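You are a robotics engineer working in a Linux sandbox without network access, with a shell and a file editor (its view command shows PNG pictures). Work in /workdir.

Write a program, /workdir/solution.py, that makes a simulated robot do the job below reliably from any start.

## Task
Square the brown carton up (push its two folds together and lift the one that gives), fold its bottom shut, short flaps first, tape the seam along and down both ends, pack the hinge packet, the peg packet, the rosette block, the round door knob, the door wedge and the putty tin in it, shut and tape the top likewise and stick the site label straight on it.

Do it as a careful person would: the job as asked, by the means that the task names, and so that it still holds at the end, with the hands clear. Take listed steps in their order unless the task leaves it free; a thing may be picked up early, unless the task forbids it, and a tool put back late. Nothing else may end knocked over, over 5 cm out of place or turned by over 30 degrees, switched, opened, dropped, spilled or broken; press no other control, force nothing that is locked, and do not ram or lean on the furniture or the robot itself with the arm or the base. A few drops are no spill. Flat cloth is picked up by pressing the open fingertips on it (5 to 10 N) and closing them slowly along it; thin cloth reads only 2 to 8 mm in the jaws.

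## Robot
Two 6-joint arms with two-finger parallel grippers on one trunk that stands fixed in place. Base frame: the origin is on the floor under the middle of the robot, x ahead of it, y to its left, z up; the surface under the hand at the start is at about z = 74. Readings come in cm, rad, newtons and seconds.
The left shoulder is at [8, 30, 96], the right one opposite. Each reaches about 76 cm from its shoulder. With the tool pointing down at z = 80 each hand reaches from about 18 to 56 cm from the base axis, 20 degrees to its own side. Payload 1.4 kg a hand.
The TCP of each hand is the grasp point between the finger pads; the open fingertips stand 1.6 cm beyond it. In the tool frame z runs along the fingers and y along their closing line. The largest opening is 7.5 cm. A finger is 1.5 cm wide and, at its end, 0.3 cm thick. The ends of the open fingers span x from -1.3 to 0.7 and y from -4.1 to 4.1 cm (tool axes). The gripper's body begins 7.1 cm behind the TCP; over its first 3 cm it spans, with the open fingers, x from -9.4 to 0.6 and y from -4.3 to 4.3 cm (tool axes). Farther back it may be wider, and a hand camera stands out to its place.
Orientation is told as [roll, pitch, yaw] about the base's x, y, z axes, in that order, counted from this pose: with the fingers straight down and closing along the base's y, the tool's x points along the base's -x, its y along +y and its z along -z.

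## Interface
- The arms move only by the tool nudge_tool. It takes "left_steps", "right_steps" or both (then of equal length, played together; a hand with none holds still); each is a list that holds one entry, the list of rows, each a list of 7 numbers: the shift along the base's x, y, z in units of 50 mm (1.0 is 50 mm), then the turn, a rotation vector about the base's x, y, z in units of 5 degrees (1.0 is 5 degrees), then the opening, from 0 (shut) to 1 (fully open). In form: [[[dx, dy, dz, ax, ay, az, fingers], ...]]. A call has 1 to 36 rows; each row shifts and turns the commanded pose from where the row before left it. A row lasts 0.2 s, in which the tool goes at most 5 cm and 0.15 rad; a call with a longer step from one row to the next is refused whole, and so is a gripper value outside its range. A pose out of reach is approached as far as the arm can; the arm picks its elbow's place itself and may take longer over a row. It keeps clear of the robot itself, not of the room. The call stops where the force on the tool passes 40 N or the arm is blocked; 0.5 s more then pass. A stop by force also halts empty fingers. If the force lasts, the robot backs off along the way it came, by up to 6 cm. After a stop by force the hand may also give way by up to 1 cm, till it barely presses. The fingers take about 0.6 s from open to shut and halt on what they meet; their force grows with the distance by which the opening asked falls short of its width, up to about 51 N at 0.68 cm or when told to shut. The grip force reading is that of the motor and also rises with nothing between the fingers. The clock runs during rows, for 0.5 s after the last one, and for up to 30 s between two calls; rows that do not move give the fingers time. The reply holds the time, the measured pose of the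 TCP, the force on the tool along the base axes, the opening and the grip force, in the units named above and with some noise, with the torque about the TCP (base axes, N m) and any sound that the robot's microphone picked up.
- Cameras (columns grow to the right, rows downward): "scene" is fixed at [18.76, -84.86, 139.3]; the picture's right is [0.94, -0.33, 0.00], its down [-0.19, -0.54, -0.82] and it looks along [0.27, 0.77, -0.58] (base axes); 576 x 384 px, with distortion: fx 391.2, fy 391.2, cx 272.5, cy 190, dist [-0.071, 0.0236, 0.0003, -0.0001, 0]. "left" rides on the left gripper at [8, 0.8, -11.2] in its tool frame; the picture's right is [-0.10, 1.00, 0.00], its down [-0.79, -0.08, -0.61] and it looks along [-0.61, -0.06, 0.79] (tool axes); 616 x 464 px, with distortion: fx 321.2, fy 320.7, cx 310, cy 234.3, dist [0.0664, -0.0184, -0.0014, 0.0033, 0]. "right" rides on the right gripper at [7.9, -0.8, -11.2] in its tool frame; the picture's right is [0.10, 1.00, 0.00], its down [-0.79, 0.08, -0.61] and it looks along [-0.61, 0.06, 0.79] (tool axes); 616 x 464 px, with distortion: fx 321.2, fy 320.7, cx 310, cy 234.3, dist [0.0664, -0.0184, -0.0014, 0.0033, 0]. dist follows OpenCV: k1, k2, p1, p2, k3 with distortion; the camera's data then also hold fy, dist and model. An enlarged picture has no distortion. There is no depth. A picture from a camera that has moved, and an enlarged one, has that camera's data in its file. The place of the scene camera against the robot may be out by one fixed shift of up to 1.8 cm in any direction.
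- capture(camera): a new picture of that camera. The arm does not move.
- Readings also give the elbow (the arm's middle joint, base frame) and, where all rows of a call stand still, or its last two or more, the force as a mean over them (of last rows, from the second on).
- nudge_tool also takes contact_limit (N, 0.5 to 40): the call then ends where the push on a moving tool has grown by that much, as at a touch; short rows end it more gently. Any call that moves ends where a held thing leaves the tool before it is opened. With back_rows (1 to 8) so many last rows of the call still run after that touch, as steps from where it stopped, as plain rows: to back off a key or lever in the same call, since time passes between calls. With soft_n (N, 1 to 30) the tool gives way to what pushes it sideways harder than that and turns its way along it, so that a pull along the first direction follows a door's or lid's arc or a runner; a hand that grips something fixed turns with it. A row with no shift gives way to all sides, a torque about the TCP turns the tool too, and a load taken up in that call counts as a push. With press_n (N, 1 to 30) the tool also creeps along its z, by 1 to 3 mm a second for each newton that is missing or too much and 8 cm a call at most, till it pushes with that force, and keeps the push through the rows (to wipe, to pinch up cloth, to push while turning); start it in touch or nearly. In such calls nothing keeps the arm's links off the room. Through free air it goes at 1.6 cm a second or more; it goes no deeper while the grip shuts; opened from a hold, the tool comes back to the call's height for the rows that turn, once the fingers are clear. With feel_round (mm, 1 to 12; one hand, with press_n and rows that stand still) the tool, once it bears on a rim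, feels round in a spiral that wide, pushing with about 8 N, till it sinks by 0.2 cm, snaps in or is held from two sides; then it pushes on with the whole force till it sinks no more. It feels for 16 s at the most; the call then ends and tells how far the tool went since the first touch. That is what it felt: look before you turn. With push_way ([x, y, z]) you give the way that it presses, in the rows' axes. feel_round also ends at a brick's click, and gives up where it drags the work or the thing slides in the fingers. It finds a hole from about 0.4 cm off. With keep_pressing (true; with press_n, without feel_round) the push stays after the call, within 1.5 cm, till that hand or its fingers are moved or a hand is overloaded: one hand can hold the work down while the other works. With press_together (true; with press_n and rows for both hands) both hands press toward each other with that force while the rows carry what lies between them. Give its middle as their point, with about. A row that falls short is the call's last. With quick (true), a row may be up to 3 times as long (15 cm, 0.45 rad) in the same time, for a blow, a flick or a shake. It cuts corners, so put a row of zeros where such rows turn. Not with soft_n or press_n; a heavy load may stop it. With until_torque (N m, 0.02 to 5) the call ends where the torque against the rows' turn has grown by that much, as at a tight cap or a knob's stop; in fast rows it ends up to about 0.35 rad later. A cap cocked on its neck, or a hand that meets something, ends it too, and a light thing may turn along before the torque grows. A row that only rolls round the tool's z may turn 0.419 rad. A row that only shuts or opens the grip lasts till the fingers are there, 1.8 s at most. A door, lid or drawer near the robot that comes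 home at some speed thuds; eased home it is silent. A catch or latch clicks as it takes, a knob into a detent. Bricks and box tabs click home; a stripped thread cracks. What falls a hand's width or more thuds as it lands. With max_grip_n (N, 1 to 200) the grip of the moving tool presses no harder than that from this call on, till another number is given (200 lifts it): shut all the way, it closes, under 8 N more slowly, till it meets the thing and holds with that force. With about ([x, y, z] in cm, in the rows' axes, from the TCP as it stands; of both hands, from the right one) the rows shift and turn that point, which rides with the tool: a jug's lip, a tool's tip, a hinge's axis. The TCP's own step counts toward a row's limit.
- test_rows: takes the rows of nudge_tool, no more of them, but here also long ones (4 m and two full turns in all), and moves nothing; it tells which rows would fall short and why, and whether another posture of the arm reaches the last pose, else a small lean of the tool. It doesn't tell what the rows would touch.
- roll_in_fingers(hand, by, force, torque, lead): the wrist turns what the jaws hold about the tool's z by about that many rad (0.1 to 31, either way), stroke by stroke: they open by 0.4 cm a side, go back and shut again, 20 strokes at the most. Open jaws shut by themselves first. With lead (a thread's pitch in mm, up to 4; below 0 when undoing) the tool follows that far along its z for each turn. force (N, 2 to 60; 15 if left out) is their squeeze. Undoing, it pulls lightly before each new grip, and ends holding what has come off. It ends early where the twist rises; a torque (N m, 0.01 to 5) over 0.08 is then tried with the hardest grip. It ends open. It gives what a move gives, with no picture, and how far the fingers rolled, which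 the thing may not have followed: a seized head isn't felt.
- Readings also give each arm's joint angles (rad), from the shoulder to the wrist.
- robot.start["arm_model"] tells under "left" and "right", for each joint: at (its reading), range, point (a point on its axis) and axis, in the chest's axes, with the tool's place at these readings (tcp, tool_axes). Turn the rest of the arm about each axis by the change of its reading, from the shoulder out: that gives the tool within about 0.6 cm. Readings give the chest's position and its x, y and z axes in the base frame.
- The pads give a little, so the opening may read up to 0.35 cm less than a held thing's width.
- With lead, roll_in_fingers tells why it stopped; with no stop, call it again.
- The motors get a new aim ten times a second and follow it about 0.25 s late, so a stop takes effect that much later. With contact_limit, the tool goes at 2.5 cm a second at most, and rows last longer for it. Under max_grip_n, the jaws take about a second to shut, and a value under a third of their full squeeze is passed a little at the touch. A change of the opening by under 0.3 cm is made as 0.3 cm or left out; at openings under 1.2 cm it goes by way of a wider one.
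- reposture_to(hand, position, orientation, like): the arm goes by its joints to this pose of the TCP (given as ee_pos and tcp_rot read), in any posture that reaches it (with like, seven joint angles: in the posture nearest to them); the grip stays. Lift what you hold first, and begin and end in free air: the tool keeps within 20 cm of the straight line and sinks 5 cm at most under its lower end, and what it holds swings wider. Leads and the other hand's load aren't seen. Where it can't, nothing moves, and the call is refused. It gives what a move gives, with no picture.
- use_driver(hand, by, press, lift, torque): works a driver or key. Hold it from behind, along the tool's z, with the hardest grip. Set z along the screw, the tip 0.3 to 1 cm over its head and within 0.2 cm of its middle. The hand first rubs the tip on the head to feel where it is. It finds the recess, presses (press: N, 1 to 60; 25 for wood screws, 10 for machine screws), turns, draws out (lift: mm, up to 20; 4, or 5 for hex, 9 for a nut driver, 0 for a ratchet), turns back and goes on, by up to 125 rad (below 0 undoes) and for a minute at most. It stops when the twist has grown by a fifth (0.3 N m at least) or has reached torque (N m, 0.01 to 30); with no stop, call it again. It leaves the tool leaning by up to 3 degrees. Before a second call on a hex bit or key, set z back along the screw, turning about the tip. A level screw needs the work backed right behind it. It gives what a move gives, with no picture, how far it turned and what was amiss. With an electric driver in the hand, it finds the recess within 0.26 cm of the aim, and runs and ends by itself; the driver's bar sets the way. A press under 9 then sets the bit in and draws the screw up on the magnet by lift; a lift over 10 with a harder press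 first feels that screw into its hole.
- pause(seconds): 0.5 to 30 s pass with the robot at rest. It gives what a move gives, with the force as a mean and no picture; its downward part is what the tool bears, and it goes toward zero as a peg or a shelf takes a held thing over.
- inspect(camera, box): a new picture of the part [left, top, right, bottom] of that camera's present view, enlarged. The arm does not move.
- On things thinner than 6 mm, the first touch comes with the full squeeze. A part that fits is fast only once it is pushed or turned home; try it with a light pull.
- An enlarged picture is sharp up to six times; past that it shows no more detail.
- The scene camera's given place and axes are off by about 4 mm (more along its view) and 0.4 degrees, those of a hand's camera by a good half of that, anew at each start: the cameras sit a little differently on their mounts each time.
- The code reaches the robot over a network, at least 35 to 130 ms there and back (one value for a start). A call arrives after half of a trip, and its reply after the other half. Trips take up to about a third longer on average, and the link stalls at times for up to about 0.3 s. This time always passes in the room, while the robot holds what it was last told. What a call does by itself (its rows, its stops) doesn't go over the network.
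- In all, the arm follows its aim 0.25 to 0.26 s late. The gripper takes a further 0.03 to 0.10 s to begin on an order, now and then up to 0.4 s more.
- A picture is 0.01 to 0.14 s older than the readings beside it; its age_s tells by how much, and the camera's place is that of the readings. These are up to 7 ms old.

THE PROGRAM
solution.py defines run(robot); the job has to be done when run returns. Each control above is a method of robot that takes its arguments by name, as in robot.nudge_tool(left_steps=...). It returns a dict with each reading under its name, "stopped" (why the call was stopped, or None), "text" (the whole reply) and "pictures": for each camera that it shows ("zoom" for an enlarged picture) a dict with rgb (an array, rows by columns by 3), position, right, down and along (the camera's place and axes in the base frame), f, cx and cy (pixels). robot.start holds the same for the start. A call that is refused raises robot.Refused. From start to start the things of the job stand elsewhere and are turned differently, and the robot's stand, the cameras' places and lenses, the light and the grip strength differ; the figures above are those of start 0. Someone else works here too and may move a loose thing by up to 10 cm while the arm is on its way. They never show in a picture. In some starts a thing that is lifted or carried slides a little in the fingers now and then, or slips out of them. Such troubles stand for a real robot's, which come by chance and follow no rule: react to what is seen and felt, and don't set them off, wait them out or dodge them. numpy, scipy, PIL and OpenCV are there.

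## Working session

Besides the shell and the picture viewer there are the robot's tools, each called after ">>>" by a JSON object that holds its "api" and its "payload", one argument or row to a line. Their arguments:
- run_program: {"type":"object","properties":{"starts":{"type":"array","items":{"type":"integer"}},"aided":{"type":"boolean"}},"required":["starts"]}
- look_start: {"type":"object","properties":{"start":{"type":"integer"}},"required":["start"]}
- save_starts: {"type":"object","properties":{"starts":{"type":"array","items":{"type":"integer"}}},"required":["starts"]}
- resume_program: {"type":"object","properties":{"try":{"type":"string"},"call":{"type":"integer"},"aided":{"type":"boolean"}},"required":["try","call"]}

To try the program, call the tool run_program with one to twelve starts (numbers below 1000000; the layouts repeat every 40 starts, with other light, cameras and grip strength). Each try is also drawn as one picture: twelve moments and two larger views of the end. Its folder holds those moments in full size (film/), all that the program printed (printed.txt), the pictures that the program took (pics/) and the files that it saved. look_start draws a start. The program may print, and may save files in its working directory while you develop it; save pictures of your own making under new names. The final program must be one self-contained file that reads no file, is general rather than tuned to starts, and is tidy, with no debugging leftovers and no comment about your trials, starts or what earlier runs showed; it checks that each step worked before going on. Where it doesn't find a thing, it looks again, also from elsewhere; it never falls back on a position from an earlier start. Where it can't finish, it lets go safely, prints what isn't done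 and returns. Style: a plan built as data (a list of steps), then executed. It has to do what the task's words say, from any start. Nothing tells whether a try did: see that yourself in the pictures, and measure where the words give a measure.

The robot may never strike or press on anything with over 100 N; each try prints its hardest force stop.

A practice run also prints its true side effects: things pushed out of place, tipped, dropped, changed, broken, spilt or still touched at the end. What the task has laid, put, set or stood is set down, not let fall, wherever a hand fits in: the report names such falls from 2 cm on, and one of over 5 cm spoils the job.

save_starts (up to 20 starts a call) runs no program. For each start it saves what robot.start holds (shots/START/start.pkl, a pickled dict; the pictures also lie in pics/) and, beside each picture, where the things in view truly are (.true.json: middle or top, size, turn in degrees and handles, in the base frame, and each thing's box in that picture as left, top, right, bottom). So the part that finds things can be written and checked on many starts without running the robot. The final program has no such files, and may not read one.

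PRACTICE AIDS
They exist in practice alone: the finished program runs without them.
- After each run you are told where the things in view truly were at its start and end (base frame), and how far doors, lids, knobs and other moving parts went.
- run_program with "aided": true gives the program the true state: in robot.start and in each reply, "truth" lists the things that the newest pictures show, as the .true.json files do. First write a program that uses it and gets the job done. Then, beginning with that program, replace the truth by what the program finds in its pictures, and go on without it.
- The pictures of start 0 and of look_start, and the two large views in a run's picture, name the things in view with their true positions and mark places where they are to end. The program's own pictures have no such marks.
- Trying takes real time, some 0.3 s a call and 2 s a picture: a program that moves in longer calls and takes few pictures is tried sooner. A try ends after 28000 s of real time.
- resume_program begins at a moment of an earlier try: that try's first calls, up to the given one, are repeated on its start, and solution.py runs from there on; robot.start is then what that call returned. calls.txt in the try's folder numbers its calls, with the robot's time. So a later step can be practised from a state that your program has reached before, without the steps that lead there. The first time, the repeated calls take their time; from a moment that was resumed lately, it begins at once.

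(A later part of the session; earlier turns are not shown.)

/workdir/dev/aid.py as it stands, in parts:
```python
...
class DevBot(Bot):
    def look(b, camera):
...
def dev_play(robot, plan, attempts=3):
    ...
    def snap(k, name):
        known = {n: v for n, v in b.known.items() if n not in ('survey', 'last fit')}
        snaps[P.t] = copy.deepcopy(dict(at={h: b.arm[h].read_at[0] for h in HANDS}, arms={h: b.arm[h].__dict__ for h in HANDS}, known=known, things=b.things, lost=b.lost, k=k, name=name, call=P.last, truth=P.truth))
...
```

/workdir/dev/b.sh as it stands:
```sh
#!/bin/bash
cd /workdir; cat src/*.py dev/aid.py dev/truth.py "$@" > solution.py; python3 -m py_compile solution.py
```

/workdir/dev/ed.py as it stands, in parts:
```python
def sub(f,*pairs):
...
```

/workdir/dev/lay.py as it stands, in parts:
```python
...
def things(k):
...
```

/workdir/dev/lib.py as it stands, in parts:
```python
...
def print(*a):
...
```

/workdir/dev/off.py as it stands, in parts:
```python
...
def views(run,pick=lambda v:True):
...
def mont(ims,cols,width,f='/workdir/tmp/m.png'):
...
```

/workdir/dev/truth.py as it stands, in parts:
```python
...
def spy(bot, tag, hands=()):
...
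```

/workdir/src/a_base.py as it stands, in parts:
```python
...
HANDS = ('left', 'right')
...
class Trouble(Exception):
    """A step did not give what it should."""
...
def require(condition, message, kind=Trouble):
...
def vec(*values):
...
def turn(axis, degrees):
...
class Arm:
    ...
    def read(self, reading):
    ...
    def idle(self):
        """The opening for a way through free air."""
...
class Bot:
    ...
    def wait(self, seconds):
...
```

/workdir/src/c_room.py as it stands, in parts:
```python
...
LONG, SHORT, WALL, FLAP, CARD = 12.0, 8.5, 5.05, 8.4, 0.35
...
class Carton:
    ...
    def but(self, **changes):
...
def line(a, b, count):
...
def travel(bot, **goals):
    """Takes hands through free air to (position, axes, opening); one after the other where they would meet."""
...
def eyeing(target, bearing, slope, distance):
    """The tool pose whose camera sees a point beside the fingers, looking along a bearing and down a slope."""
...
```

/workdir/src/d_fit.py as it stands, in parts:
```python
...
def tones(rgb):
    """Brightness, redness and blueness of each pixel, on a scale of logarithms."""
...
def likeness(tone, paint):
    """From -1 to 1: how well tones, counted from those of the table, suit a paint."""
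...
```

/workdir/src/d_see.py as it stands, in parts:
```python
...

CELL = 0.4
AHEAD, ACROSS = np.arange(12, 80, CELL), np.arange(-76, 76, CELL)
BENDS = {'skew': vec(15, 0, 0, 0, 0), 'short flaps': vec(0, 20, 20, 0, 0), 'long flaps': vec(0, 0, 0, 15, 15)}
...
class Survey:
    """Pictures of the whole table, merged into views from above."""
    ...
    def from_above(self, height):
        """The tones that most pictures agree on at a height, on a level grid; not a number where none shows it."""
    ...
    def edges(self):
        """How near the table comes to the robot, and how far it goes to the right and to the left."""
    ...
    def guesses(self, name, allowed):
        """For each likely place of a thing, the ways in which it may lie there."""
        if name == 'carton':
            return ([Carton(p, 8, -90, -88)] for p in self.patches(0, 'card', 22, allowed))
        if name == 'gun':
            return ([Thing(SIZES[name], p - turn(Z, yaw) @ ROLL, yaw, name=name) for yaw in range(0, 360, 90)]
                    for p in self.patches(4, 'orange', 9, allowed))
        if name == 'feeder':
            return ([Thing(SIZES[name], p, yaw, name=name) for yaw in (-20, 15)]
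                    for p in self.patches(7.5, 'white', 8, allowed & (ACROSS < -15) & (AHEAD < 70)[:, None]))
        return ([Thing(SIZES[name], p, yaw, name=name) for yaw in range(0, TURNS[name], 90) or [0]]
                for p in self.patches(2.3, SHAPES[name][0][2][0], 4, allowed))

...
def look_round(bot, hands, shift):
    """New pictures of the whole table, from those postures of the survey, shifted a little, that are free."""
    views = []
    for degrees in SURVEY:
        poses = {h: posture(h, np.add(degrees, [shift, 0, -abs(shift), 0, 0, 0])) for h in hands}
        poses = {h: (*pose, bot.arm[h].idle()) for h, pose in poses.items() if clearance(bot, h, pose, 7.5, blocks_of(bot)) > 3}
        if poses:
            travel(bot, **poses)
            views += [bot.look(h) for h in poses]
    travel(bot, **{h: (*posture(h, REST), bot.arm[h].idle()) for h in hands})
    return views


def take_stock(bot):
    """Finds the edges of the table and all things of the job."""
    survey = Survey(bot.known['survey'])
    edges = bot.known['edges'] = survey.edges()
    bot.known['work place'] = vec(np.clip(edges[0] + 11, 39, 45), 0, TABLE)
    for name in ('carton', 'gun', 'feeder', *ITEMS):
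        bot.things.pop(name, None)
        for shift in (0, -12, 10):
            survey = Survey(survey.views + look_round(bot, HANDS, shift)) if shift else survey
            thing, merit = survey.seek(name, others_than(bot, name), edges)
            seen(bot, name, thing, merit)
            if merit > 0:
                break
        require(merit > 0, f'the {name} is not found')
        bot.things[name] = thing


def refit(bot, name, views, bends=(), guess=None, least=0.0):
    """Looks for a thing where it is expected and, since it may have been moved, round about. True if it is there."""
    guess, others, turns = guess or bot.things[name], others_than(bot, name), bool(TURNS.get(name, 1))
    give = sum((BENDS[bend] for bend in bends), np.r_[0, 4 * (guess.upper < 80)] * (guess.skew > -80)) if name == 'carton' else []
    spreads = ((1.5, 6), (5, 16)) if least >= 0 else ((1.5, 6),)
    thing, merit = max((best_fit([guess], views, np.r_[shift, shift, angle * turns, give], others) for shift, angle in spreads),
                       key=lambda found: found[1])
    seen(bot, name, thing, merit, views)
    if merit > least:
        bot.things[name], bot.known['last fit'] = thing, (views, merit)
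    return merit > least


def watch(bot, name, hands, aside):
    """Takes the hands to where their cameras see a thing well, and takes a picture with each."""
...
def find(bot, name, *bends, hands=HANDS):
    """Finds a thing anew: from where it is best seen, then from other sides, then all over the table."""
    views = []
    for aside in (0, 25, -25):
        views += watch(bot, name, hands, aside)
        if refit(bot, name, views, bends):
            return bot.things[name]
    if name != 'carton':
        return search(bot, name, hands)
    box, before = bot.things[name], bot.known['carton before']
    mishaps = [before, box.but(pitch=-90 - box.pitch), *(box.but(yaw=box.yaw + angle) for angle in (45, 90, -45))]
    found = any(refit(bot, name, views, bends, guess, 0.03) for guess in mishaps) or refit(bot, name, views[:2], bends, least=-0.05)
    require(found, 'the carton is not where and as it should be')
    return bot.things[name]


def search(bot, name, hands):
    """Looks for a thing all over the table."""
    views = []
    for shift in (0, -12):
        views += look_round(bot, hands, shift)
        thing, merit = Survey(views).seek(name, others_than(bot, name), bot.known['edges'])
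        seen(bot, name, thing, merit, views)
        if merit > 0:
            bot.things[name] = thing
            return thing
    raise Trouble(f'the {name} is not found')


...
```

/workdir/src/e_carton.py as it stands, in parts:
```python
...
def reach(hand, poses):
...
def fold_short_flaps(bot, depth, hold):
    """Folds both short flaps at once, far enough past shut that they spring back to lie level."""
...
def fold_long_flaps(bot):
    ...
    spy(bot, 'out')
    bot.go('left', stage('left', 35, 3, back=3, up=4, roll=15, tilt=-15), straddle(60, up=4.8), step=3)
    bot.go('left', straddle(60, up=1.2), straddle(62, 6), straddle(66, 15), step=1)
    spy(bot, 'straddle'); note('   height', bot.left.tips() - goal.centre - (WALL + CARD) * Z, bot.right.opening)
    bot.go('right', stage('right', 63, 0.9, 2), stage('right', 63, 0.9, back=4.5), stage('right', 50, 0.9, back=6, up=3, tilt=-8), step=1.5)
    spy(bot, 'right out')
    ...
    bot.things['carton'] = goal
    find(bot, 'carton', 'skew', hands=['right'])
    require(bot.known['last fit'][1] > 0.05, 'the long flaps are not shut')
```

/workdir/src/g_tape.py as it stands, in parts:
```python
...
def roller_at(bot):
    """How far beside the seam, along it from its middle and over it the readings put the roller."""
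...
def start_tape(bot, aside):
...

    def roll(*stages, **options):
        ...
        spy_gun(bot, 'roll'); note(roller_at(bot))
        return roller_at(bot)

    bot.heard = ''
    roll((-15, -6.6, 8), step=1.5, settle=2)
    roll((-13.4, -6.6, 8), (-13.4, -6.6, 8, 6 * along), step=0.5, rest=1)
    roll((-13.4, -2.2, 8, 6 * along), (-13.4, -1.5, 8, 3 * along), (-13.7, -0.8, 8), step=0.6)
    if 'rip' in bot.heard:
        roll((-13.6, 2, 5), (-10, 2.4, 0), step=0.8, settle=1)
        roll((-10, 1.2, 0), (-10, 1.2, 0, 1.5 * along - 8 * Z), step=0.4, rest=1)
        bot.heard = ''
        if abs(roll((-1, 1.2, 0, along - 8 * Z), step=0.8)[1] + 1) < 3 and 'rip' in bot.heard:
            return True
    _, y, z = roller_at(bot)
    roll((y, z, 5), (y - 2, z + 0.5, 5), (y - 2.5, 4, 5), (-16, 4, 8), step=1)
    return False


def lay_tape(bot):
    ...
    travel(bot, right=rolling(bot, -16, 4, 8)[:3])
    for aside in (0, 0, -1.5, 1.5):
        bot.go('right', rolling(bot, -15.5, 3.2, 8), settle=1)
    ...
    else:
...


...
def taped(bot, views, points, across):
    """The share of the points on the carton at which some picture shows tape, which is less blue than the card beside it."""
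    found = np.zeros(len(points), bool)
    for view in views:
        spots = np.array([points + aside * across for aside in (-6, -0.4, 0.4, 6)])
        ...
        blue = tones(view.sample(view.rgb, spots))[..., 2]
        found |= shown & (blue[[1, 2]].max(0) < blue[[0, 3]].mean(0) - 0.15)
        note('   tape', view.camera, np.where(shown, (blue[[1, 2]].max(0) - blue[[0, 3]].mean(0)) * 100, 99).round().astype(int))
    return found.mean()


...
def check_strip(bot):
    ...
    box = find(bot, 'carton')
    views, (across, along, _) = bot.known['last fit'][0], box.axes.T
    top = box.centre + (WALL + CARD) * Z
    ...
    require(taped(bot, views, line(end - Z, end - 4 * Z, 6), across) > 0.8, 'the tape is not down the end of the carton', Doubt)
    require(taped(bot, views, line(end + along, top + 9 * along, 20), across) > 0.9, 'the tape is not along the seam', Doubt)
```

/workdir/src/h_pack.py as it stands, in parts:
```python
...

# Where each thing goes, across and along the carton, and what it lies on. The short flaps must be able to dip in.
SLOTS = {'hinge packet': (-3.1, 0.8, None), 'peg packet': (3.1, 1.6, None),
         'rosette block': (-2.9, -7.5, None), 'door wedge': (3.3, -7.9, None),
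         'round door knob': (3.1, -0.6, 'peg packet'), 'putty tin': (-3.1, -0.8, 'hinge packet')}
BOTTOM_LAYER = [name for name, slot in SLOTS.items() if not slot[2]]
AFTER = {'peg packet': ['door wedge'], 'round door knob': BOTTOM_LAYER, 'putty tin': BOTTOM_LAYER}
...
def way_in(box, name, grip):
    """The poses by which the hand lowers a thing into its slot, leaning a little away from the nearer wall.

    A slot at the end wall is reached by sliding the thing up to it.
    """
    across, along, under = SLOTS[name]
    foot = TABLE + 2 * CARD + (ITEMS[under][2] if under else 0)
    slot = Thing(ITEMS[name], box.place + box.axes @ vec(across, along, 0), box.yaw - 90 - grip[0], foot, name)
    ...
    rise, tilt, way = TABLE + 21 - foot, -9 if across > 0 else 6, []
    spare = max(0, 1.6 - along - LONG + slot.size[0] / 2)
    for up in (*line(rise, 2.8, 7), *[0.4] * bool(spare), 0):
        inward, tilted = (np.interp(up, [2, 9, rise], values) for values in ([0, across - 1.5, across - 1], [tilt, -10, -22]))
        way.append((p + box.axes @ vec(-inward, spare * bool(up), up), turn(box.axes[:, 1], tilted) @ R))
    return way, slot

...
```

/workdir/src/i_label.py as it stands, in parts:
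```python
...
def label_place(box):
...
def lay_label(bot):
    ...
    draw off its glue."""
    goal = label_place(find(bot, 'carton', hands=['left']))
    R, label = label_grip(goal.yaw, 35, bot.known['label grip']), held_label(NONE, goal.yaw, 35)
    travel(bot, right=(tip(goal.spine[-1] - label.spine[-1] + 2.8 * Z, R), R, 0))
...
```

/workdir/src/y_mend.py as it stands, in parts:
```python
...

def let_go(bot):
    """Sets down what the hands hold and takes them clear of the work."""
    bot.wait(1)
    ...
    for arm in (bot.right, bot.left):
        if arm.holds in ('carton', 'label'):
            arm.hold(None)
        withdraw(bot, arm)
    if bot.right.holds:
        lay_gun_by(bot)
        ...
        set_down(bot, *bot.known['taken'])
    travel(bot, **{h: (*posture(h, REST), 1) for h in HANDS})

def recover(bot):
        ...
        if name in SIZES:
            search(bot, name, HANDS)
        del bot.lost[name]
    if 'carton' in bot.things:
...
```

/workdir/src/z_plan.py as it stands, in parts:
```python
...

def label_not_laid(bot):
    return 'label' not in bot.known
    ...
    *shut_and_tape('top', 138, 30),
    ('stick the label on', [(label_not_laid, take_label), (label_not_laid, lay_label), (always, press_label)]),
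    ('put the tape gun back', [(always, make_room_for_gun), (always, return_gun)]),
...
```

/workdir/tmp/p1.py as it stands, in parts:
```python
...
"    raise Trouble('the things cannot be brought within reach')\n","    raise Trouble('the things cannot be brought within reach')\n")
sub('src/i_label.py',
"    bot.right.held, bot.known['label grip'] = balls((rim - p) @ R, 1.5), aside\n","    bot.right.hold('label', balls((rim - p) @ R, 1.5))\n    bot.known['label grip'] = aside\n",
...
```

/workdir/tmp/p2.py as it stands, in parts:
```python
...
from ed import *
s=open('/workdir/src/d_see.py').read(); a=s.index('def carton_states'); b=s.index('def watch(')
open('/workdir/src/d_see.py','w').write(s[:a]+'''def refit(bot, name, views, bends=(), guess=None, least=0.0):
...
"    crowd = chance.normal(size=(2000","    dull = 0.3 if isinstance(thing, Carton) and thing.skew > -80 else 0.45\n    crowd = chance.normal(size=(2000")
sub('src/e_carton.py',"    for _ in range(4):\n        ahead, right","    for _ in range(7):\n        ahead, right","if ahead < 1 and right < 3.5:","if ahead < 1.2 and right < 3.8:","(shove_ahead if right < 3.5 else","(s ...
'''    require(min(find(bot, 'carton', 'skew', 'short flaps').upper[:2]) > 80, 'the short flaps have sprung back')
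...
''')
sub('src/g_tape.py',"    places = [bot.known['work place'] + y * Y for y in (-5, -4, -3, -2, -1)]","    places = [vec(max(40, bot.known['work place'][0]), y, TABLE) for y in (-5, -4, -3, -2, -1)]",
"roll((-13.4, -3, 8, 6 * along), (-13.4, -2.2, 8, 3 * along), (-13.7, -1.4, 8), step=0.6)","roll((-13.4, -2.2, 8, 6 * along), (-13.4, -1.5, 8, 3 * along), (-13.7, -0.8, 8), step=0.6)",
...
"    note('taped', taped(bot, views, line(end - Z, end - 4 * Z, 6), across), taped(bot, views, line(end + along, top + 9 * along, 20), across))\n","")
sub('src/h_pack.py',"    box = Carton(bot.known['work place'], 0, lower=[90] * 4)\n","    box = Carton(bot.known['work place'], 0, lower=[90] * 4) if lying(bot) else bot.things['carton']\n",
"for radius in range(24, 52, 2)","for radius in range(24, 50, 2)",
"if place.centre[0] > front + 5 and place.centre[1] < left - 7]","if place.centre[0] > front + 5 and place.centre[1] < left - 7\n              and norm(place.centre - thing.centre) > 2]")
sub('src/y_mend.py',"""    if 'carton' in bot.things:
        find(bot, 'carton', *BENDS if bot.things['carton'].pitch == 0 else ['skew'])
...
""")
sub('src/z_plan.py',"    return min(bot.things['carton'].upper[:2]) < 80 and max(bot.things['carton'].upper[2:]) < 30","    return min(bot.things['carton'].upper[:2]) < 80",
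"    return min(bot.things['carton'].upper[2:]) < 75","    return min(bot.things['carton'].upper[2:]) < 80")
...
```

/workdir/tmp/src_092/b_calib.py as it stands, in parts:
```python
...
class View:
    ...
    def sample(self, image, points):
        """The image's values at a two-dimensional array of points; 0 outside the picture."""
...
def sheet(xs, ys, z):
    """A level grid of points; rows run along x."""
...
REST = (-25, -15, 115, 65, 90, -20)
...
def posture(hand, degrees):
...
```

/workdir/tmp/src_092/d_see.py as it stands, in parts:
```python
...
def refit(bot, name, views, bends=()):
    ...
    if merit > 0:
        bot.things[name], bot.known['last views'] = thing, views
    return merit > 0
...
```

```bash
cd /workdir && for f in $(grep -l "left the tool" runs/*/log.txt); do grep -n "left the tool" $f | head -2 | while IFS= read -r l; do n=${l%%:*}; prev=$(head -$n $f | grep "^== " | tail -1 | cut -c1-40); echo "$f | $prev | $(echo ${l#*:} | cut -c1-75)"; done; done | sed 's,runs/,,; s,/log.txt,,'; echo; for r in 08 09; do for d in runs/${r}*; do echo "$(basename $d):$(grep -c '<taken>' $d/log.txt)g/$(grep -c '<shut>' $d/log.txt)i"; done; done | tr '\n' ' '
```

```text
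015_start0 |  | !! stops so far: 2, the hardest at 40 N | stopped in row 5 (right hand): th
071_start1 |  | !! t=126 stopped in row 8 (right hand): the held thing left the tool; the c
092_start12 | == 2 park_gun t=106.1 call=51 cpu=3 | !! t=124 heard: thud | stopped in row 5 (left hand): the held thing left th
092_start3 | == 10 take_gun t=285.9 call=137 cpu=2 | !! t=354 heard: thud | stopped in row 7 (right hand): the held thing left t
092_start9 | == 10 take_gun t=286.1 call=139 cpu=2 | !! t=292 heard: thud, thud, thud | stopped in row 21 (right hand): the held
093_start5 | == 30 pack_one t=682.4 call=306 cpu=6 | !! t=717 stopped in row 1 (left hand): the held thing left the tool; the co
097_start9 |  | !! t=320 heard: snap, thud, thud, thud | stopped in row 5 (right hand): the

080_start1:3g/0i 081_start1:1g/7i 082_start1:2g/0i 083_start1:0g/0i 084_start1:0g/0i 085_start1:0g/0i 086_start0:2g/0i 086_start2:2g/0i 086_start3:1g/0i 087_start1:0g/0i 088_start0:0g/0i 089_start0:0g/0i 090_start0:0g/0i 091_start0:2g/0i 091_start12:1g/1i 091_start14:1g/1i 091_start3:1g/0i 091_start4:1g/0i 091_start5:1g/0i 091_start7:1g/0i 091_start9:1g/0i 092_start0:2g/0i 092_start12:1g/1i 092_start14:2g/1i 092_start3:2g/0i 092_start4:2g/0i 092_start5:1g/0i 092_start7:2g/0i 092_start9:2g/0i 093_start0:1g/0i 093_start12:1g/1i 093_start14:4g/15i 093_start3:2g/0i 093_start4:2g/0i 093_start5:4g/9i 093_start7:1g/0i 093_start9:2g/0i 094_start0:6g/7i 094_start13:0g/0i 094_start17:6g/7i 094_start2:8g/7i 094_start7:4g/7i 094_start8:4g/8i 094_start9:2g/0i 095_start9:0g/0i 096_start9:0g/0i 097_start9:0g/0i 
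```

```bash
cd /workdir && head -12 runs/094_start13/log.txt | cut -c1-200; sed -n '/== 51/,/FAILED in 52/p' runs/094_start2/log.txt | cut -c1-200; cat src/d_fit.py
```

```text
== 0 calibrate t=50.6 call=35 cpu=8
tf [-0.92  0.18  0.4 ] edges [ 23. -69.  56.]
   seen xy=[42.9 -7.5] yaw=-3 skew=-88 up=[0 0 0 0] m=0.32[  0.59   0.98 607.1 ] | err [0. 0.] 0 sk 0 fl [0 0 0 0] lo [0 0 0 0]
   seen feeder [ 46.4 -53.4] -19 m=-0.08[  0.45   0.34 177.61] | err [ 1.3 -0.4] 1
   seen feeder [ 46.5 -53.2] -23 m=-0.06[  0.22   0.4  277.28] | err [ 1.4 -0.2] -3
   !! t=129 right hand out of reach, approached as far as the arm can: row 18 (row 18: the arm would meet the other arm; short by 0.7 cm and 0.0 rad) || 
   !! t=130 right hand out of reach, approached as far as the arm can: row 1 (row 1: the arm would meet the other arm; short by 3.6 cm and 0.035 rad) || 
   !! t=173 right hand out of reach, approached as far as the arm can: row 25 (row 25: the arm would meet the other arm; short by 1.4 cm and 0.052 rad) || 
   !! t=173 right hand out of reach, approached as far as the arm can: row 1 (row 1: the arm would meet the other arm; short by 3.4 cm and 0.14 rad) || 
   seen feeder [ 46.5 -53.2] -24 m=-0.07[  0.19   0.41 299.09] | err [ 1.4 -0.3] -3
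FAILED in 1 take_stock t=194 call=118 Trouble('the feeder is not found')  | require:33 < take_stock:1105
[fail] t=194 l p=[25.6 40.9 99. ] dp=[-0.2  0.   0.1] dR=[ 0.  1. -1.] P=[ 0.6  0.2 -1.8] op=7.49 q=[-25 -15 115  66  90 -21] lag=[ 0 -1  1 -2  0  2]
== 51 check_strip t=1435.5 call=694 cpu=1
   seen feeder [ 52.5 -34.1] 2 m=0.11[ 0.32  0.72 64.  ] | err [ 0.  -0.4] 1
   <before> t=1448 tips [ 45.4 -34.5  81.8] op 3.0 [ 51.5 -33.7  81.5] yaw 1.21 tilt 0 [81.4, 81.6] [7.6, 11.4, 0.0] 
   <under> t=1451 tips [ 48.6 -34.6  83.5] op 3.0 [ 51.6 -33.7  82.3] yaw 1.21 tilt 0 [81.5, 83.1] [7.6, 11.4, 0.0] 
   <pinched> t=1453 tips [ 47.7 -34.5  82.4] op 0.03 [ 51.7 -33.7  82.4] yaw 2.21 tilt 0 [81.5, 83.4] [7.6, 11.4, 0.0] 
   <off> t=1458 tips [ 51.2 -34.4  96.2] op 0.03 [ 53.8 -34.   93.1] yaw 1.21 tilt 43 [89.5, 96.8] [7.6, 11.4, 0.0] 
== 52 take_label t=1457.7 call=714 cpu=1
   seen xy=[45.6 -5. ] yaw=-2 skew=1 up=[90 90 90 90] m=0.21[ 0.73  0.65 71.69] | err [-0.2 -0.3] -0 sk 0 fl [-1  0  0  0] lo [90 90 90 90]
FAILED in 53 lay_label t=1467 call=723 Trouble('the left hand cannot reach [ 41.   8. 109.]')  | require:33 < solve:333 < solve:2366 < move:305 < travel:819 < sight_label:2121 < lay_label:2157
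[fail] t=1467 l p=[ 32.3  14.7 102.8] dp=[ 0.7 -0.5 -0.2] dR=[-1. -0.  1.] P=[0.6 0.3 0.7] op=7.5 q=[ 25 -11 106  55  75 -25] lag=[ 0 -2  1 -1  0  1]
[fail] t=1467 r p=[41.6 -6.9 95.9] dp=[-0.1 -0.   0.3] dR=[0. 0. 0.] P=[ 0.1 -1.3  0.5] op=0.03 q=[13 27 94 39 37 25] lag=[ 0 -1 -1  1  1 -1]
   seen xy=[45.6 -4.8] yaw=-2 skew=1 up=[90 90 90 90] m=0.17[  0.57   0.61 140.14] | err [-0.1 -0.2] -0 sk -1 fl [ 0 -2  0  0] lo [90 90 90 90]
== -1 recover t=1479.4 call=729 cpu=1
   seen feeder [ 35.5 -29.5] 1 m=-0.01[ 0.23  0.5  16.26] | err [ -6.3 -19.7] -91
   seen feeder [ 58.9 -18.5] 1 m=-0.16[ 0.18  0.25 55.65] | err [17.2 -8.8] -91
   seen feeder [ 53.6 -34. ] 2 m=-0.21[  0.35   0.13 175.55] | err [ 11.9 -24.2] -90
   seen feeder [ 38.6 -34.6] 90 m=-0.25[  0.13   0.1  164.9 ] | err [ -3.2 -24.8] -2
   seen feeder [ 53.8 -34.2] 2 m=-0.15[  0.21   0.25 265.9 ] | err [ 12.1 -24.5] -90
FAILED in 52 take_label t=1569 call=784 Trouble('the feeder is not found')  | search:1165 < find:1147 < take_label:2097


# ---------------------------------------------------------------- fitting shapes to pictures

# Each paint: its tones less those of the table, then how much its brightness, strength and hue may differ.
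PAINTS = {'table': (-0.1, 0.001, 0, 0.45, 0.06, 0.07), 'card': (0.0, 0.092, -0.168, 1.1, 0.135, 0.06),
          'blue': (-0.15, -0.35, 0.45, 1.0, 0.35, 0.2), 'green': (-0.3, -0.42, -0.23, 1.0, 0.3, 0.17),
          'mahogany': (-0.3, 0.24, -0.16, 0.8, 0.13, 0.065), 'orange': (-0.3, 0.3, -0.62, 1.0, 0.3, 0.12),
          'pine': (0.3, 0.07, -0.16, 0.6, 0.1, 0.05), 'red': (-0.15, 0.65, -0.07, 1.0, 0.45, 0.13),
          'black': (-0.85, 0.01, 0.02, 0.5, 0.12, 0.12), 'white': (0.7, -0.07, 0.1, 0.35, 0.08, 0.08)}


def tones(rgb):
    """Brightness, redness and blueness of each pixel, on a scale of logarithms."""
    r, g, b = np.moveaxis(np.log(np.asarray(rgb, np.float32) + 6), -1, 0)
    return np.stack([(r + g + b) / 3, r - g, b - g], -1)


def edge_field(view):
    """Each edge of a picture as a thin line of vectors that tell its strength and twice its direction."""
    image = cv2.GaussianBlur(tones(view.rgb) * np.float32([1, 2, 2]), (0, 0), 1.2)
    dx, dy = (np.int16(cv2.Sobel(image, -1, *order) * 500) for order in ((1, 0), (0, 1)))
    gx, gy = dx.astype(np.float32), dy.astype(np.float32)
    field = np.stack([(gy * gy - gx * gx).sum(-1), (-2 * gx * gy).sum(-1)], -1)
    faint = max(130.0, 2.5 * np.sqrt(np.median(norm(field)[view.free > 0])))
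    lines = (cv2.Canny(dx, dy, 0.4 * faint, 0.6 * faint, L2gradient=True) > 0) & (view.free > 0)
    return np.float32(field / (norm(field) + faint ** 2)[..., None] * lines[..., None])


def likeness(tone, paint):
    """From -1 to 1: how well tones, counted from those of the table, suit a paint."""
    middle, leeway = np.reshape(PAINTS[paint], (2, 3))
    off = (tone - np.float32(middle)) @ np.float32(turn(X, heading(middle[1:])) / leeway)
    return 2 / (1 + (off ** 2).sum(-1) ** 2) - 1


def first_hit(eye, points, faces):
    """How far toward each point the line of sight gets before it meets a face (1: at the point)."""
    rays, sides = points - eye, np.cross(faces - eye, np.roll(faces, -1, 1) - eye)
    within = (rays @ sides.reshape(-1, 3).T).reshape(len(rays), -1, 4)
    normals = np.cross(faces[:, 2] - faces[:, 0], faces[:, 3] - faces[:, 1])
    share = ((faces[:, 0] - eye) * normals).sum(-1) / (rays @ normals.T + 1e-9)
    return np.where(((within >= 0).all(-1) | (within <= 0).all(-1)) & (share > 0), share, np.inf).min(-1)


class Probe:
    """Short strokes on the edges of a thing and spots on its faces, with which pictures are tested for it."""

    def __init__(self, thing):
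        faces, edges, paints = thing.shape()
        self.step = np.clip(norm(edges[:, 1] - edges[:, 0]).sum() / 300, 0.8, 2.0)
        counts = np.ceil(norm(edges[:, 1] - edges[:, 0]) / self.step).astype(int)
        self.edge = np.repeat(np.arange(len(edges)), counts)
        self.share = np.concatenate([(np.arange(n) + 0.5) / n for n in counts])[:, None]
        shares = (0.12, 0.5, 0.88) if len(faces) < 25 else (0.25, 0.75)
        self.blend = np.array([((1 - u) * (1 - v), u * (1 - v), u * v, (1 - u) * v) for u in shares for v in shares])
        self.paints = np.repeat(paints, len(self.blend))
        self.length = (norm(edges[:, 1] - edges[:, 0]) / np.maximum(counts, 1))[self.edge]

    def points(self, thing):
        """The middles of the strokes, a point a little along each, and the spots."""
        faces, edges, _ = thing.shape()
        a, b = edges[self.edge].transpose(1, 0, 2)
        middles = a + (b - a) * self.share
        return np.vstack([middles, middles + (b - a) * 0.02, (self.blend @ faces).reshape(-1, 3)])

    def weights(self, thing, view, others):
        """How much each stroke and spot counts in a picture, and which strokes lie on the thing's outline."""
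        faces, n = thing.shape()[0], len(self.edge)
        points = self.points(thing)
        rays = points - view.eye
        shown = first_hit(view.eye, points, np.vstack([faces, *others])) > 1 - 0.1 / norm(rays)
        shown &= view.sample(view.free, points[None])[0] > 0
        across = np.cross(points[n:2 * n] - points[:n], rays[:n])
        seen = norm(across) / (norm(points[n:2 * n] - points[:n]) * norm(rays[:n]) + 1e-9)
        across *= 0.5 / (norm(across)[:, None] + 1e-9)
        outline = np.any([np.isinf(first_hit(view.eye, points[:n] + s * across, faces)) for s in (1, -1)], 0)
        normals = np.repeat(np.cross(faces[:, 2] - faces[:, 0], faces[:, 3] - faces[:, 1]), len(self.blend), 0)
        area = np.abs((normals * rays[2 * n:]).sum(-1)) / norm(rays[2 * n:])
        return shown[:n] * seen * self.length * np.where(outline, 1, 0.6), shown[2 * n:] * area * self.paints.astype(bool), outline

    def test(self, view, points, blur, strokes, spots):
        """For many placings of the points: how well each chosen stroke meets an edge and each spot its paint."""
        n, width = len(self.edge), max(0.9, blur * view.lens[0, 0] / norm(points[0].mean(0) - view.eye))
        pixels = np.nan_to_num(view.project(points[:, np.r_[strokes, strokes + n, spots + 2 * n]]), nan=-99).astype(np.float32)
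        at, along, spot = np.split(pixels, [len(strokes), 2 * len(strokes)], 1)
        way = (along - at).view(np.complex64)[..., 0] ** 2
        field = view.blurred('edges', width, at) * 2.5 * width
        met = np.clip((field[..., 0] * way.real + field[..., 1] * way.imag) / (np.abs(way) + 1e-12), -0.3, 1)
        suited = np.zeros(spot.shape[:2])
        for paint in set(self.paints[spots]):
            suited[:, self.paints[spots] == paint] = view.blurred(paint, width, spot[:, self.paints[spots] == paint])
        return met, suited


class Merit(float):
    def __new__(cls, edges, paint, length, dull):
        merit = float.__new__(cls, min(edges - 0.22, (paint - dull) / 2, (length - 8) / 40) + 0.1 * (edges + paint - 1))
        merit.parts = np.round([edges, paint, length], 2)
        return merit


def fit(thing, views, spread, others=(), paint=1.0):
    """Shifts, turns and bends a thing, by about the given spreads, till it best suits the pictures.

    Returns it with its merit, which is above 0 where enough of its outline shows as edges and of its faces in their paint.
    """
    probe, chance, spread = Probe(thing), np.random.default_rng(1), np.r_[spread, np.zeros(8 - len(spread))]
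    free, others = np.flatnonzero(spread), [other.shape()[0] for other in others]
    dull = 0.3 if isinstance(thing, Carton) and thing.skew > -80 else 0.45
    crowd = chance.normal(size=(2000, 8)) * spread * chance.choice([0.2, 0.5, 1], (2000, 1))
    best = crowd[0] = np.zeros(8)
    for blur in np.geomspace(np.clip(spread[0] / 3, 0.6, 1.6), 0.1, 13):
        now, change = thing.varied(best), crowd - best
        base = probe.points(now)
        terms, ways, unit_ = [np.ones(len(crowd))], [base], np.zeros(8)
        for k in free:
            if k < 2:
                terms, ways, unit_[k] = terms + [change[:, k]], ways + [0 * base + np.eye(3)[k]], 1
            else:
                half, whole = (probe.points(now.varied(np.eye(8)[k] * angle)) - base for angle in (20, 40))
                sine, bow = np.tensordot(np.linalg.inv([[sin(a), 1 - cos(a)] for a in (20, 40)]), [half, whole], 1)
                terms, ways = terms + [sin(change[:, k]), 1 - cos(change[:, k])], ways + [sine, bow]
                unit_[k] = 90 / max(norm(sine).max(), 2.0)
        points = np.tensordot(np.float32(terms).T, np.float32(ways), 1)
        edges, faces, totals = np.zeros((len(crowd), 2)), np.zeros(len(crowd)), np.full(3, 1e-6)
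        for view in views:
            on_edges, on_faces, outline = probe.weights(now, view, others)
            strokes, spots = np.flatnonzero(on_edges), np.flatnonzero(on_faces * paint)
            if len(strokes):
                met, suited = probe.test(view, points, blur, strokes, spots)
                weights = np.column_stack([on_edges, on_edges * outline])[strokes]
                edges, faces, totals = edges + met @ weights, faces + suited @ on_faces[spots], totals + [*weights.sum(0), on_faces.sum()]
        score = edges[:, 0] / totals[0] + paint * faces / totals[2] - 0.004 * ((crowd[:, free] / spread[free]) ** 2).sum(1)
        order = np.argsort(-score)
        best, merit = crowd[order[0]], Merit(edges[order[0], 1] / totals[1], (1 + faces[order[0]] / totals[2]) / 2, totals[1], dull)
        steps = chance.normal(size=(300, 8)) * (chance.random((300, 8)) < 0.55) * unit_ * blur * chance.choice([0.3, 0.8, 2], (300, 1))
        steps[:, 4:] += chance.normal(size=(300, 4)) * spread[4:] * (chance.random((300, 4)) < 0.08)
        crowd = np.vstack([crowd[order[:10]], crowd[order[np.int32(chance.exponential(40 * blur, 300)) % 300]] + steps])
    return thing.varied(best), merit
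```

```bash
cd /workdir && cat > tmp/a.py <<'E'
import sys; sys.path.insert(0,'dev')
from off import *
V,D=views('094_start13'); V=[v for v in V if v.camera!='scene'][:21]
S=Survey(V); print(S.edges())
ims=[]
for h in (0,7.5):
    T=S.from_above(h); ims.append(np.clip(np.nan_to_num(T[...,0],nan=-9)*60+120,0,255).astype(np.uint8)[::-1,::-1])
ims.append(np.clip(np.nan_to_num(likeness(S.from_above(0),'table'),nan=-1)*120+128,0,255).astype(np.uint8)[::-1,::-1])
ims.append(np.clip(np.nan_to_num(likeness(S.from_above(7.5),'white'),nan=-1)*120+128,0,255).astype(np.uint8)[::-1,::-1])
mont(ims,2,700)
E
python3 tmp/a.py
```

```text
(23.20000000000001, -68.39999999999989, 56.000000000001876)
```

View /workdir/tmp/m.png

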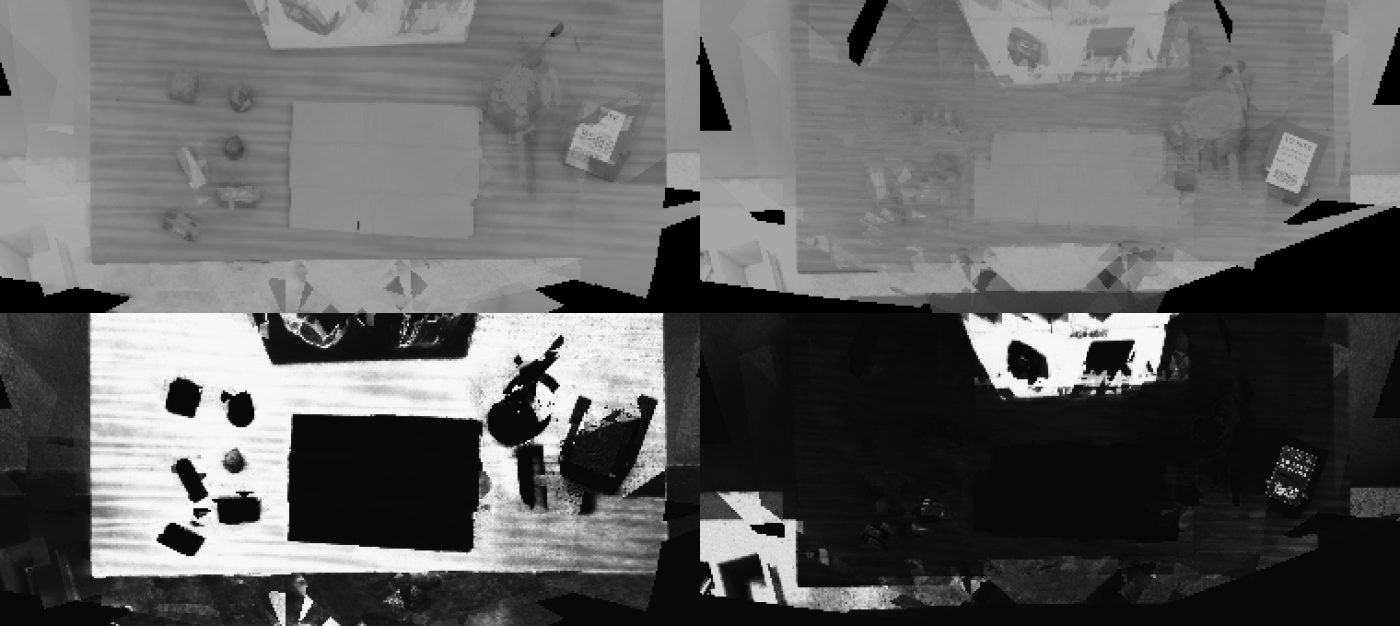

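```bash
cd /workdir && ls shots | tr '\n' ' '; cat > tmp/a.py <<'E'
import sys; sys.path.insert(0,'dev')
from off import *
done=set()
for d in sorted(glob.glob('/workdir/runs/0[6-9]*'))[::-1]:
    run=d.split('/')[-1]; st=run.split('start')[1]
    if st in done or not os.path.exists(d+'/views.pkl') or 'calibrate' not in open(d+'/log.txt').read(): continue
    try: V,D=views(run,lambda v:v.t<52 and v.camera=='right' and hasattr(v,'table'))
    except Exception as e: print(run,e); continue
    t=next((v.truth['site label'] for v in V if 'site label' in v.truth),None)
    if not t: continue
    done.add(st); F=turn(Z,t['yaw']); G=vec(*t['centre'])+sheet(line(-2.5,2.5,12),line(-4.3,4.3,20),0)@F.T; out=[]
    for v in V:
        ok=v.sample(v.free,G)>250
        if ok.mean()>.8:
            T=(tones(v.sample(v.rgb,G))-v.table)[ok]; out.append(np.median(T[T[:,0]>np.median(T[:,0])],0))
    if out: print(run,'table',V[0].table,'n',len(out),'median',np.median(out,0),'min',np.min(out,0),'max',np.max(out,0))
E
python3 tmp/a.py
```

```text
0 1 10 11 12 13 14 15 16 17 18 19 2 3 4 5 6 7 8 9 094_start9 table [ 4.53 -0.01 -0.02] n 2 median [ 0.91 -0.06  0.07] min [ 0.87 -0.06  0.07] max [ 0.94 -0.05  0.07]
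094_start8 table [ 4.49  0.08 -0.14] n 3 median [ 0.98 -0.07  0.1 ] min [ 0.86 -0.09  0.09] max [ 1.01 -0.07  0.11]
094_start2 table [ 4.73  0.09 -0.04] n 4 median [ 0.83 -0.09  0.04] min [ 0.83 -0.09  0.04] max [ 0.83 -0.09  0.04]
094_start13 table [ 4.55 -0.25  0.11] n 3 median [ 0.91 -0.04 -0.09] min [ 0.84 -0.05 -0.1 ] max [ 0.91 -0.03  0.01]
093_start5 table [ 4.47  0.09 -0.11] n 1 median [ 0.93 -0.09  0.1 ] min [ 0.93 -0.09  0.1 ] max [ 0.93 -0.09  0.1 ]
093_start4 table [ 4.6   0.03 -0.08] n 3 median [ 0.89 -0.04  0.07] min [ 0.89 -0.04  0.07] max [ 0.92 -0.03  0.08]
093_start3 table [ 4.76  0.05 -0.08] n 2 median [ 0.81 -0.05  0.08] min [ 0.8  -0.05  0.08] max [ 0.81 -0.05  0.08]
093_start14 table [ 4.49  0.06 -0.09] n 1 median [ 0.91 -0.08  0.1 ] min [ 0.91 -0.08  0.1 ] max [ 0.91 -0.08  0.1 ]
093_start12 table [ 4.35  0.08 -0.14] n 3 median [ 0.88 -0.07  0.08] min [ 0.87 -0.09  0.08] max [ 0.91 -0.07  0.09]
093_start0 table [ 4.55  0.01 -0.11] n 4 median [ 0.89 -0.08  0.11] min [ 0.87 -0.08  0.1 ] max [ 0.94 -0.07  0.11]
076_start1 table [ 4.73  0.07 -0.12] n 3 median [ 0.8  -0.06  0.1 ] min [ 0.77 -0.06  0.1 ] max [ 0.81 -0.06  0.1 ]
```

```bash
cd /workdir && python3 - <<'E'
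import sys; sys.path.insert(0,'dev')
from ed import *
sub('src/d_fit.py',"'white': (0.7, -0.07, 0.1, 0.35, 0.08, 0.08)","'white': (0.75, -0.06, 0.05, 0.35, 0.18, 0.13)")
sub('src/g_tape.py',
"""    roll((-15, -6.6, 8), step=1.5, settle=2)
    roll((-13.4, -6.6, 8), (-13.4, -6.6, 8, 6 * along), step=0.5, rest=1)
    roll((-13.4, -2.2, 8, 6 * along), (-13.4, -1.5, 8, 3 * along), (-13.7, -0.8, 8), step=0.6)
    if 'rip' in bot.heard:
        roll((-13.6, 2, 5), (-10, 2.4, 0), step=0.8, settle=1)
        roll((-10, 1.2, 0), (-10, 1.2, 0, 1.5 * along - 8 * Z), step=0.4, rest=1)
        bot.heard = ''
        if abs(roll((-1, 1.2, 0, along - 8 * Z), step=0.8)[1] + 1) < 3 and 'rip' in bot.heard:
            return True
""","""    roll((-15, -6.8, 8), step=1.5, settle=2)
    bot.heard = ''
    roll((-13.4, -6.8, 8), (-13.4, -6.4, 8, 7.5 * along), (-13.4, -2.4, 8, 7.5 * along), (-13.4, -1.6, 8, 3 * along),
         (-13.7, -0.8, 8), step=0.6)
    if 'rip' in bot.heard:
        bot.heard = ''
        roll((-13.6, 2, 5), (-10, 2.4, 0), step=0.8, settle=1)
        y = roll((-10, 1.2, 0), (-9.8, 1.2, 0, 1.5 * along - 8 * Z), (-1, 1.2, 0, along - 8 * Z), step=0.6)[1]
        if abs(y + 1) < 3 and bot.heard.count('rip') > 1 and 'snap' not in bot.heard:
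            return True
""",
"""        return roller_at(bot)

    bot.heard = ''
""","""        return roller_at(bot)

""",
"for aside in (0, 0, -1.5, 1.5):","for aside in (0.3, 0.3, -1.2, 1.8):",
"""    \"\"\"The share of the points on the carton at which some picture shows tape, which is less blue than the card beside it.\"\"\"
    found = np.zeros(len(points), bool)
""","""    \"\"\"The share of the points in view on the carton at which a picture shows tape, which is less blue than the card beside it.\"\"\"
    found, in_view = np.zeros((2, len(points)), bool)
""",
"""        found |= shown & (blue[[1, 2]].max(0) < blue[[0, 3]].mean(0) - 0.15)
""","""        found |= shown & (blue[[1, 2]].max(0) < blue[[0, 3]].mean(0) - 0.15)
        in_view |= shown
""",
"    return found.mean()","    return found.sum() / max(in_view.sum(), len(points) / 2)",
"line(end + along, top + 9 * along, 20), across) > 0.9","line(end + along, top + 9 * along, 20), across) > 0.8")
sub('src/h_pack.py',
"""# Where each thing goes, across and along the carton, and what it lies on. The short flaps must be able to dip in.
SLOTS = {'hinge packet': (-3.1, 0.8, None), 'peg packet': (3.1, 1.6, None),
         'rosette block': (-2.9, -7.5, None), 'door wedge': (3.3, -7.9, None),
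         'round door knob': (3.1, -0.6, 'peg packet'), 'putty tin': (-3.1, -0.8, 'hinge packet')}
""","""# Where each thing goes, across and along the carton, what it lies on, and how far it is slid along to get there.
# The short flaps must be able to dip in.
SLOTS = {'hinge packet': (-3.1, 0.8, None, 0), 'peg packet': (3.1, 0.7, None, 1.0),
         'rosette block': (-2.9, -7.5, None, 0), 'door wedge': (3.3, -7.9, None, 1.7),
         'round door knob': (3.1, -0.6, 'peg packet', 0), 'putty tin': (-3.1, -0.8, 'hinge packet', 0)}
""",
'''from the nearer wall.

    A slot at the end wall is reached by sliding the thing up to it.
    """
    across, along, under = SLOTS[name]
''','''from the nearer wall."""
    across, along, under, slide = SLOTS[name]
''',
"""    spare = max(0, 1.6 - along - LONG + slot.size[0] / 2)
    for up in (*line(rise, 2.8, 7), *[0.4] * bool(spare), 0):""","""    for up in (*line(rise, 2.8, 7), *[0.4] * bool(slide), 0):""",
"spare * bool(up)","slide * bool(up)")
sub('src/e_carton.py',
"""    find(bot, 'carton', 'skew', hands=['right'])
    require(bot.known['last fit'][1] > 0.05, 'the long flaps are not shut')
""","""    looks = (watch(bot, 'carton', ['right'], aside) for aside in (0, 25, -25))
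    require(any(refit(bot, 'carton', views, ['skew'], least=0.05) for views in looks), 'the long flaps are not shut')
""")
sub('src/i_label.py',
"""    views = []
    for slope, distance in ((48, 32), (58, 30), (40, 36)):
        travel(bot, left=(*eyeing(expected.centre, expected.yaw - 180, slope, distance), 1))
""","""    views, poses = [], [eyeing(expected.centre, expected.yaw - 180 + aside, slope, distance)
                        for aside in (0, 15, 30) for slope, distance in ((48, 32), (58, 30), (40, 36))]
    for pose in sorted(poses, key=lambda pose: -min(0.02, reach('left', [pose])))[:3]:
        travel(bot, left=(*pose, 1))
""")
sub('src/d_see.py',
"""    give = sum((BENDS[bend] for bend in bends), np.r_[0, 4 * (guess.upper < 80)] * (guess.skew > -80)) if name == 'carton' else []
""","""    give = play_of(guess, bends) if name == 'carton' else []
""",
"""def refit(bot,""","""def play_of(box, bends):
    \"\"\"By how much the skew and the upper flaps of the carton may differ from what is expected. Tape keeps it from skewing.\"\"\"
    play = sum((BENDS[bend] for bend in bends), np.r_[0, 4 * (box.upper < 80)] * (box.skew > -80))
    return play * np.r_[box.lower[0] < 45, np.ones(4)]


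def refit(bot,""",
"bot.things[name], bot.known['last fit'] = thing, (views, merit)","bot.things[name], bot.known['last views'] = thing, views",
"""        require(merit > 0, f'the {name} is not found')
        bot.things[name] = thing
""","""        require(merit > FAINT, f'the {name} is not found')
        bot.things[name] = thing
""",
"""    if name != 'carton':
        return search(bot, name, hands)
    box, before = bot.things[name], bot.known['carton before']
    mishaps = [before, box.but(pitch=-90 - box.pitch), *(box.but(yaw=box.yaw + angle) for angle in (45, 90, -45))]
    found = any(refit(bot, name, views, bends, guess, 0.03) for guess in mishaps) or refit(bot, name, views[:2], bends, least=-0.05)
    require(found, 'the carton is not where and as it should be')
    return bot.things[name]
""","""    if name == 'carton':
        box, before = bot.things[name], bot.known['carton before']
        mishaps = [before, box.but(pitch=-90 - box.pitch), *(box.but(yaw=box.yaw + angle) for angle in (45, 90, -45))]
        found = any(refit(bot, name, views, bends, guess, 0.03) for guess in mishaps)
    else:
        found = search(bot, name, hands)
    require(found or refit(bot, name, views[:len(hands)], bends, least=FAINT), f'the {name} is not found')
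    return bot.things[name]
""",
'''    """Looks for a thing all over the table."""''','''    """Looks for a thing all over the table. True if it is found."""''',
"""            bot.things[name] = thing
            return thing
    raise Trouble(f'the {name} is not found')
""","""            bot.things[name] = thing
            break
    return merit > 0
""",
"CELL = 0.4\n","CELL, FAINT = 0.4, -0.07\n")
sub('src/g_tape.py',"bot.known['last fit'][0]","bot.known['last views']")
sub('src/y_mend.py',
"            search(bot, name, HANDS)\n","            require(search(bot, name, HANDS), f'the {name} is not found')\n",
"def let_go(bot):\n    \"\"\"Sets down what the hands hold and takes them clear of the work.\"\"\"","def let_go(bot, keep=None):\n    \"\"\"Sets down what the hands hold, but for one thing to keep, and takes them clear of the work.\"\"\"",
"        if arm.holds in ('carton', 'label'):","        if arm.holds in {'carton', 'label'} - {keep}:",
"    if bot.right.holds:","    if bot.right.holds == 'gun':",
"(*posture(h, REST), 1) for h in HANDS})","(*posture(h, REST), bot.arm[h].idle()) for h in HANDS})",
"    let_go(bot)\n","    let_go(bot, keep='label')\n")
sub('src/z_plan.py',"[(label_not_laid, take_label),","[(label_not_taken, take_label),",
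"def label_not_laid(bot):","def label_not_taken(bot):\n    return 'label grip' not in bot.known\n\n\ndef label_not_laid(bot):")
sub('src/i_label.py',"""    goal = label_place(find(bot, 'carton', hands=['left']))
""","""    require(bot.right.holds, 'the label is lost')
    goal = label_place(find(bot, 'carton', hands=['left']))
""")
sub('dev/aid.py',"'last fit'","'last views'")
E
grep -n "last fit" src/*.py dev/*.py | head; cat > dev/x3.py <<'E'
def probe(bot):
    for k in range(3):
        fold_short_flaps(bot, 138, 30); spy(bot, 'rest'); bot.wait(5); bot.look('left'); bot.look('right'); spy(bot, 'rest')
def run(robot): dev_play(robot, [('x', [(always, probe)] * 35)], 1)
E
dev/b.sh dev/x3.py
```

```text
dev/dry.py:46:def refit(b,*a,**k): b.known['last fit']=[],1; return True
```

>>> {"api": "resume_program", "payload": {
  "try": "094_start7",
  "call": 492,
  "aided": true
}}

```text
start 7: the program ran to its end; ended at 1034 s after 7 calls; force stops 0; side effects: none; picture: runs/098_start7/film.png
truly, at the start (base frame, cm): brown carton middle [38.5, 24.0, 74.2], turned -90.0 degrees; hinge packet middle [50.3, 41.2, 75.4], turned 5.0 degrees; brown carton inside top [34.0, 24.0, 82.8], turned -90.0 degrees; peg packet middle [27.4, 49.8, 75.7], turned -84.0 degrees; rosette block middle [57.2, 30.5, 75.2], turned 14.0 degrees; round door knob middle [58.5, 55.0, 75.9], turned -109.0 degrees; door wedge middle [28.2, 61.7, 75.5], turned 146.0 degrees; putty tin middle [37.0, 43.8, 75.7], turned 153.0 degrees; site label middle [37.0, -30.0, 81.5], turned -90.0 degrees; brown carton back bottom flap middle [29.1, 7.0, 75.2], turned to 0.0 degrees (shut 90.0, open 0.0); brown carton back wall middle [38.5, 7.0, 75.2], turned to 178.0 degrees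 (shut 90.0, open 0.0); brown carton left bottom flap middle [29.5, 27.5, 74.9], turned to 0.0 degrees (shut 90.0, open 0.0); blue tape gun middle [40.9, -15.3, 76.9], turned 5.0 degrees; brown carton left wall middle [38.5, 27.5, 74.9], turned to 2.0 degrees (shut 90.0, open 0.0); brown carton back top flap middle [47.9, 7.0, 75.2], turned to 0.0 degrees (shut 90.0, open 0.0); brown carton front bottom flap middle [29.1, 24.0, 74.2], turned to 0.0 degrees (shut 90.0, open 0.0)
truly, at the end (base frame, cm): brown carton middle [30.8, 0.8, 79.2], turned 91.0 degrees; hinge packet middle [36.2, 1.9, 76.0], turned -88.0 degrees; peg packet middle [42.9, 3.3, 76.3], turned 89.0 degrees; rosette block middle [37.0, -7.8, 76.0], turned -89.0 degrees; round door knob middle [43.0, -0.8, 79.8], turned 162.0 degrees; door wedge middle [43.5, -6.3, 76.2], turned -87.0 degrees; putty tin middle [36.5, 0.6, 79.0], turned 64.0 degrees; site label middle [37.0, -30.0, 81.5], turned -90.0 degrees; label feeder middle [39.6, -30.0, 77.7], turned -90.0 degrees; brown carton right top flap middle [39.2, 13.4, 88.2], turned to -0.1 degrees (shut 90.0, open 0.0); brown carton left top flap middle [39.7, -11.0, 88.2], turned to 0.1 degrees (shut 90.0, open 0.0); brown carton right wall middle [39.3, 13.4, 79.2], turned to 87.9 degrees (shut 90.0, open 0.0); blue tape gun middle [56.7, -35.3, 76.9], turned 55.0 degrees; brown carton left wall middle [39.7, -11.0, 79.2], turned to 87.9 degrees (shut 90.0, open 0.0); brown carton front top flap middle [30.8, 0.8, 88.6], turned to 0.9 degrees (shut 90.0, open 0.0); brown carton left bottom flap middle [39.4, -6.7, 74.6], turned to 90.0 degrees (shut 90.0, open 0.0)
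truly, parts that move: brown carton back bottom flap turns from 90 (shut) to 0 (open) degrees: 0 at the start, -2 to 90.5 on the way, 90.2 at the end; brown carton back wall turns from 90 (shut) to 0 (open) degrees: 178 at the start, 45 to 178 on the way, 92.1 at the end; brown carton left bottom flap turns from 90 (shut) to 0 (open) degrees: 0 at the start, -0.9 to 162.1 on the way, 90 at the end; brown carton left wall turns from 90 (shut) to 0 (open) degrees: 2 at the start, 2 to 135 on the way, 87.9 at the end; brown carton back top flap turns from 90 (shut) to 0 (open) degrees: 0 at the start, -1 to 8 on the way, 1.3 at the end; brown carton front bottom flap turns from 90 (shut) to 0 (open) degrees: 0 at the start, -0.7 to 90.4 on the way, 90.2 at the end; brown carton left top flap turns from 90 (shut) to 0 (open) degrees: 0 at the start, 0 to 0.1 on the way, 0.1 at the end; brown carton front top flap turns from 90 (shut) to 0 (open) degrees: 0 at the start, -1.7 to 1.8 on the way, 0.9 at the end
```

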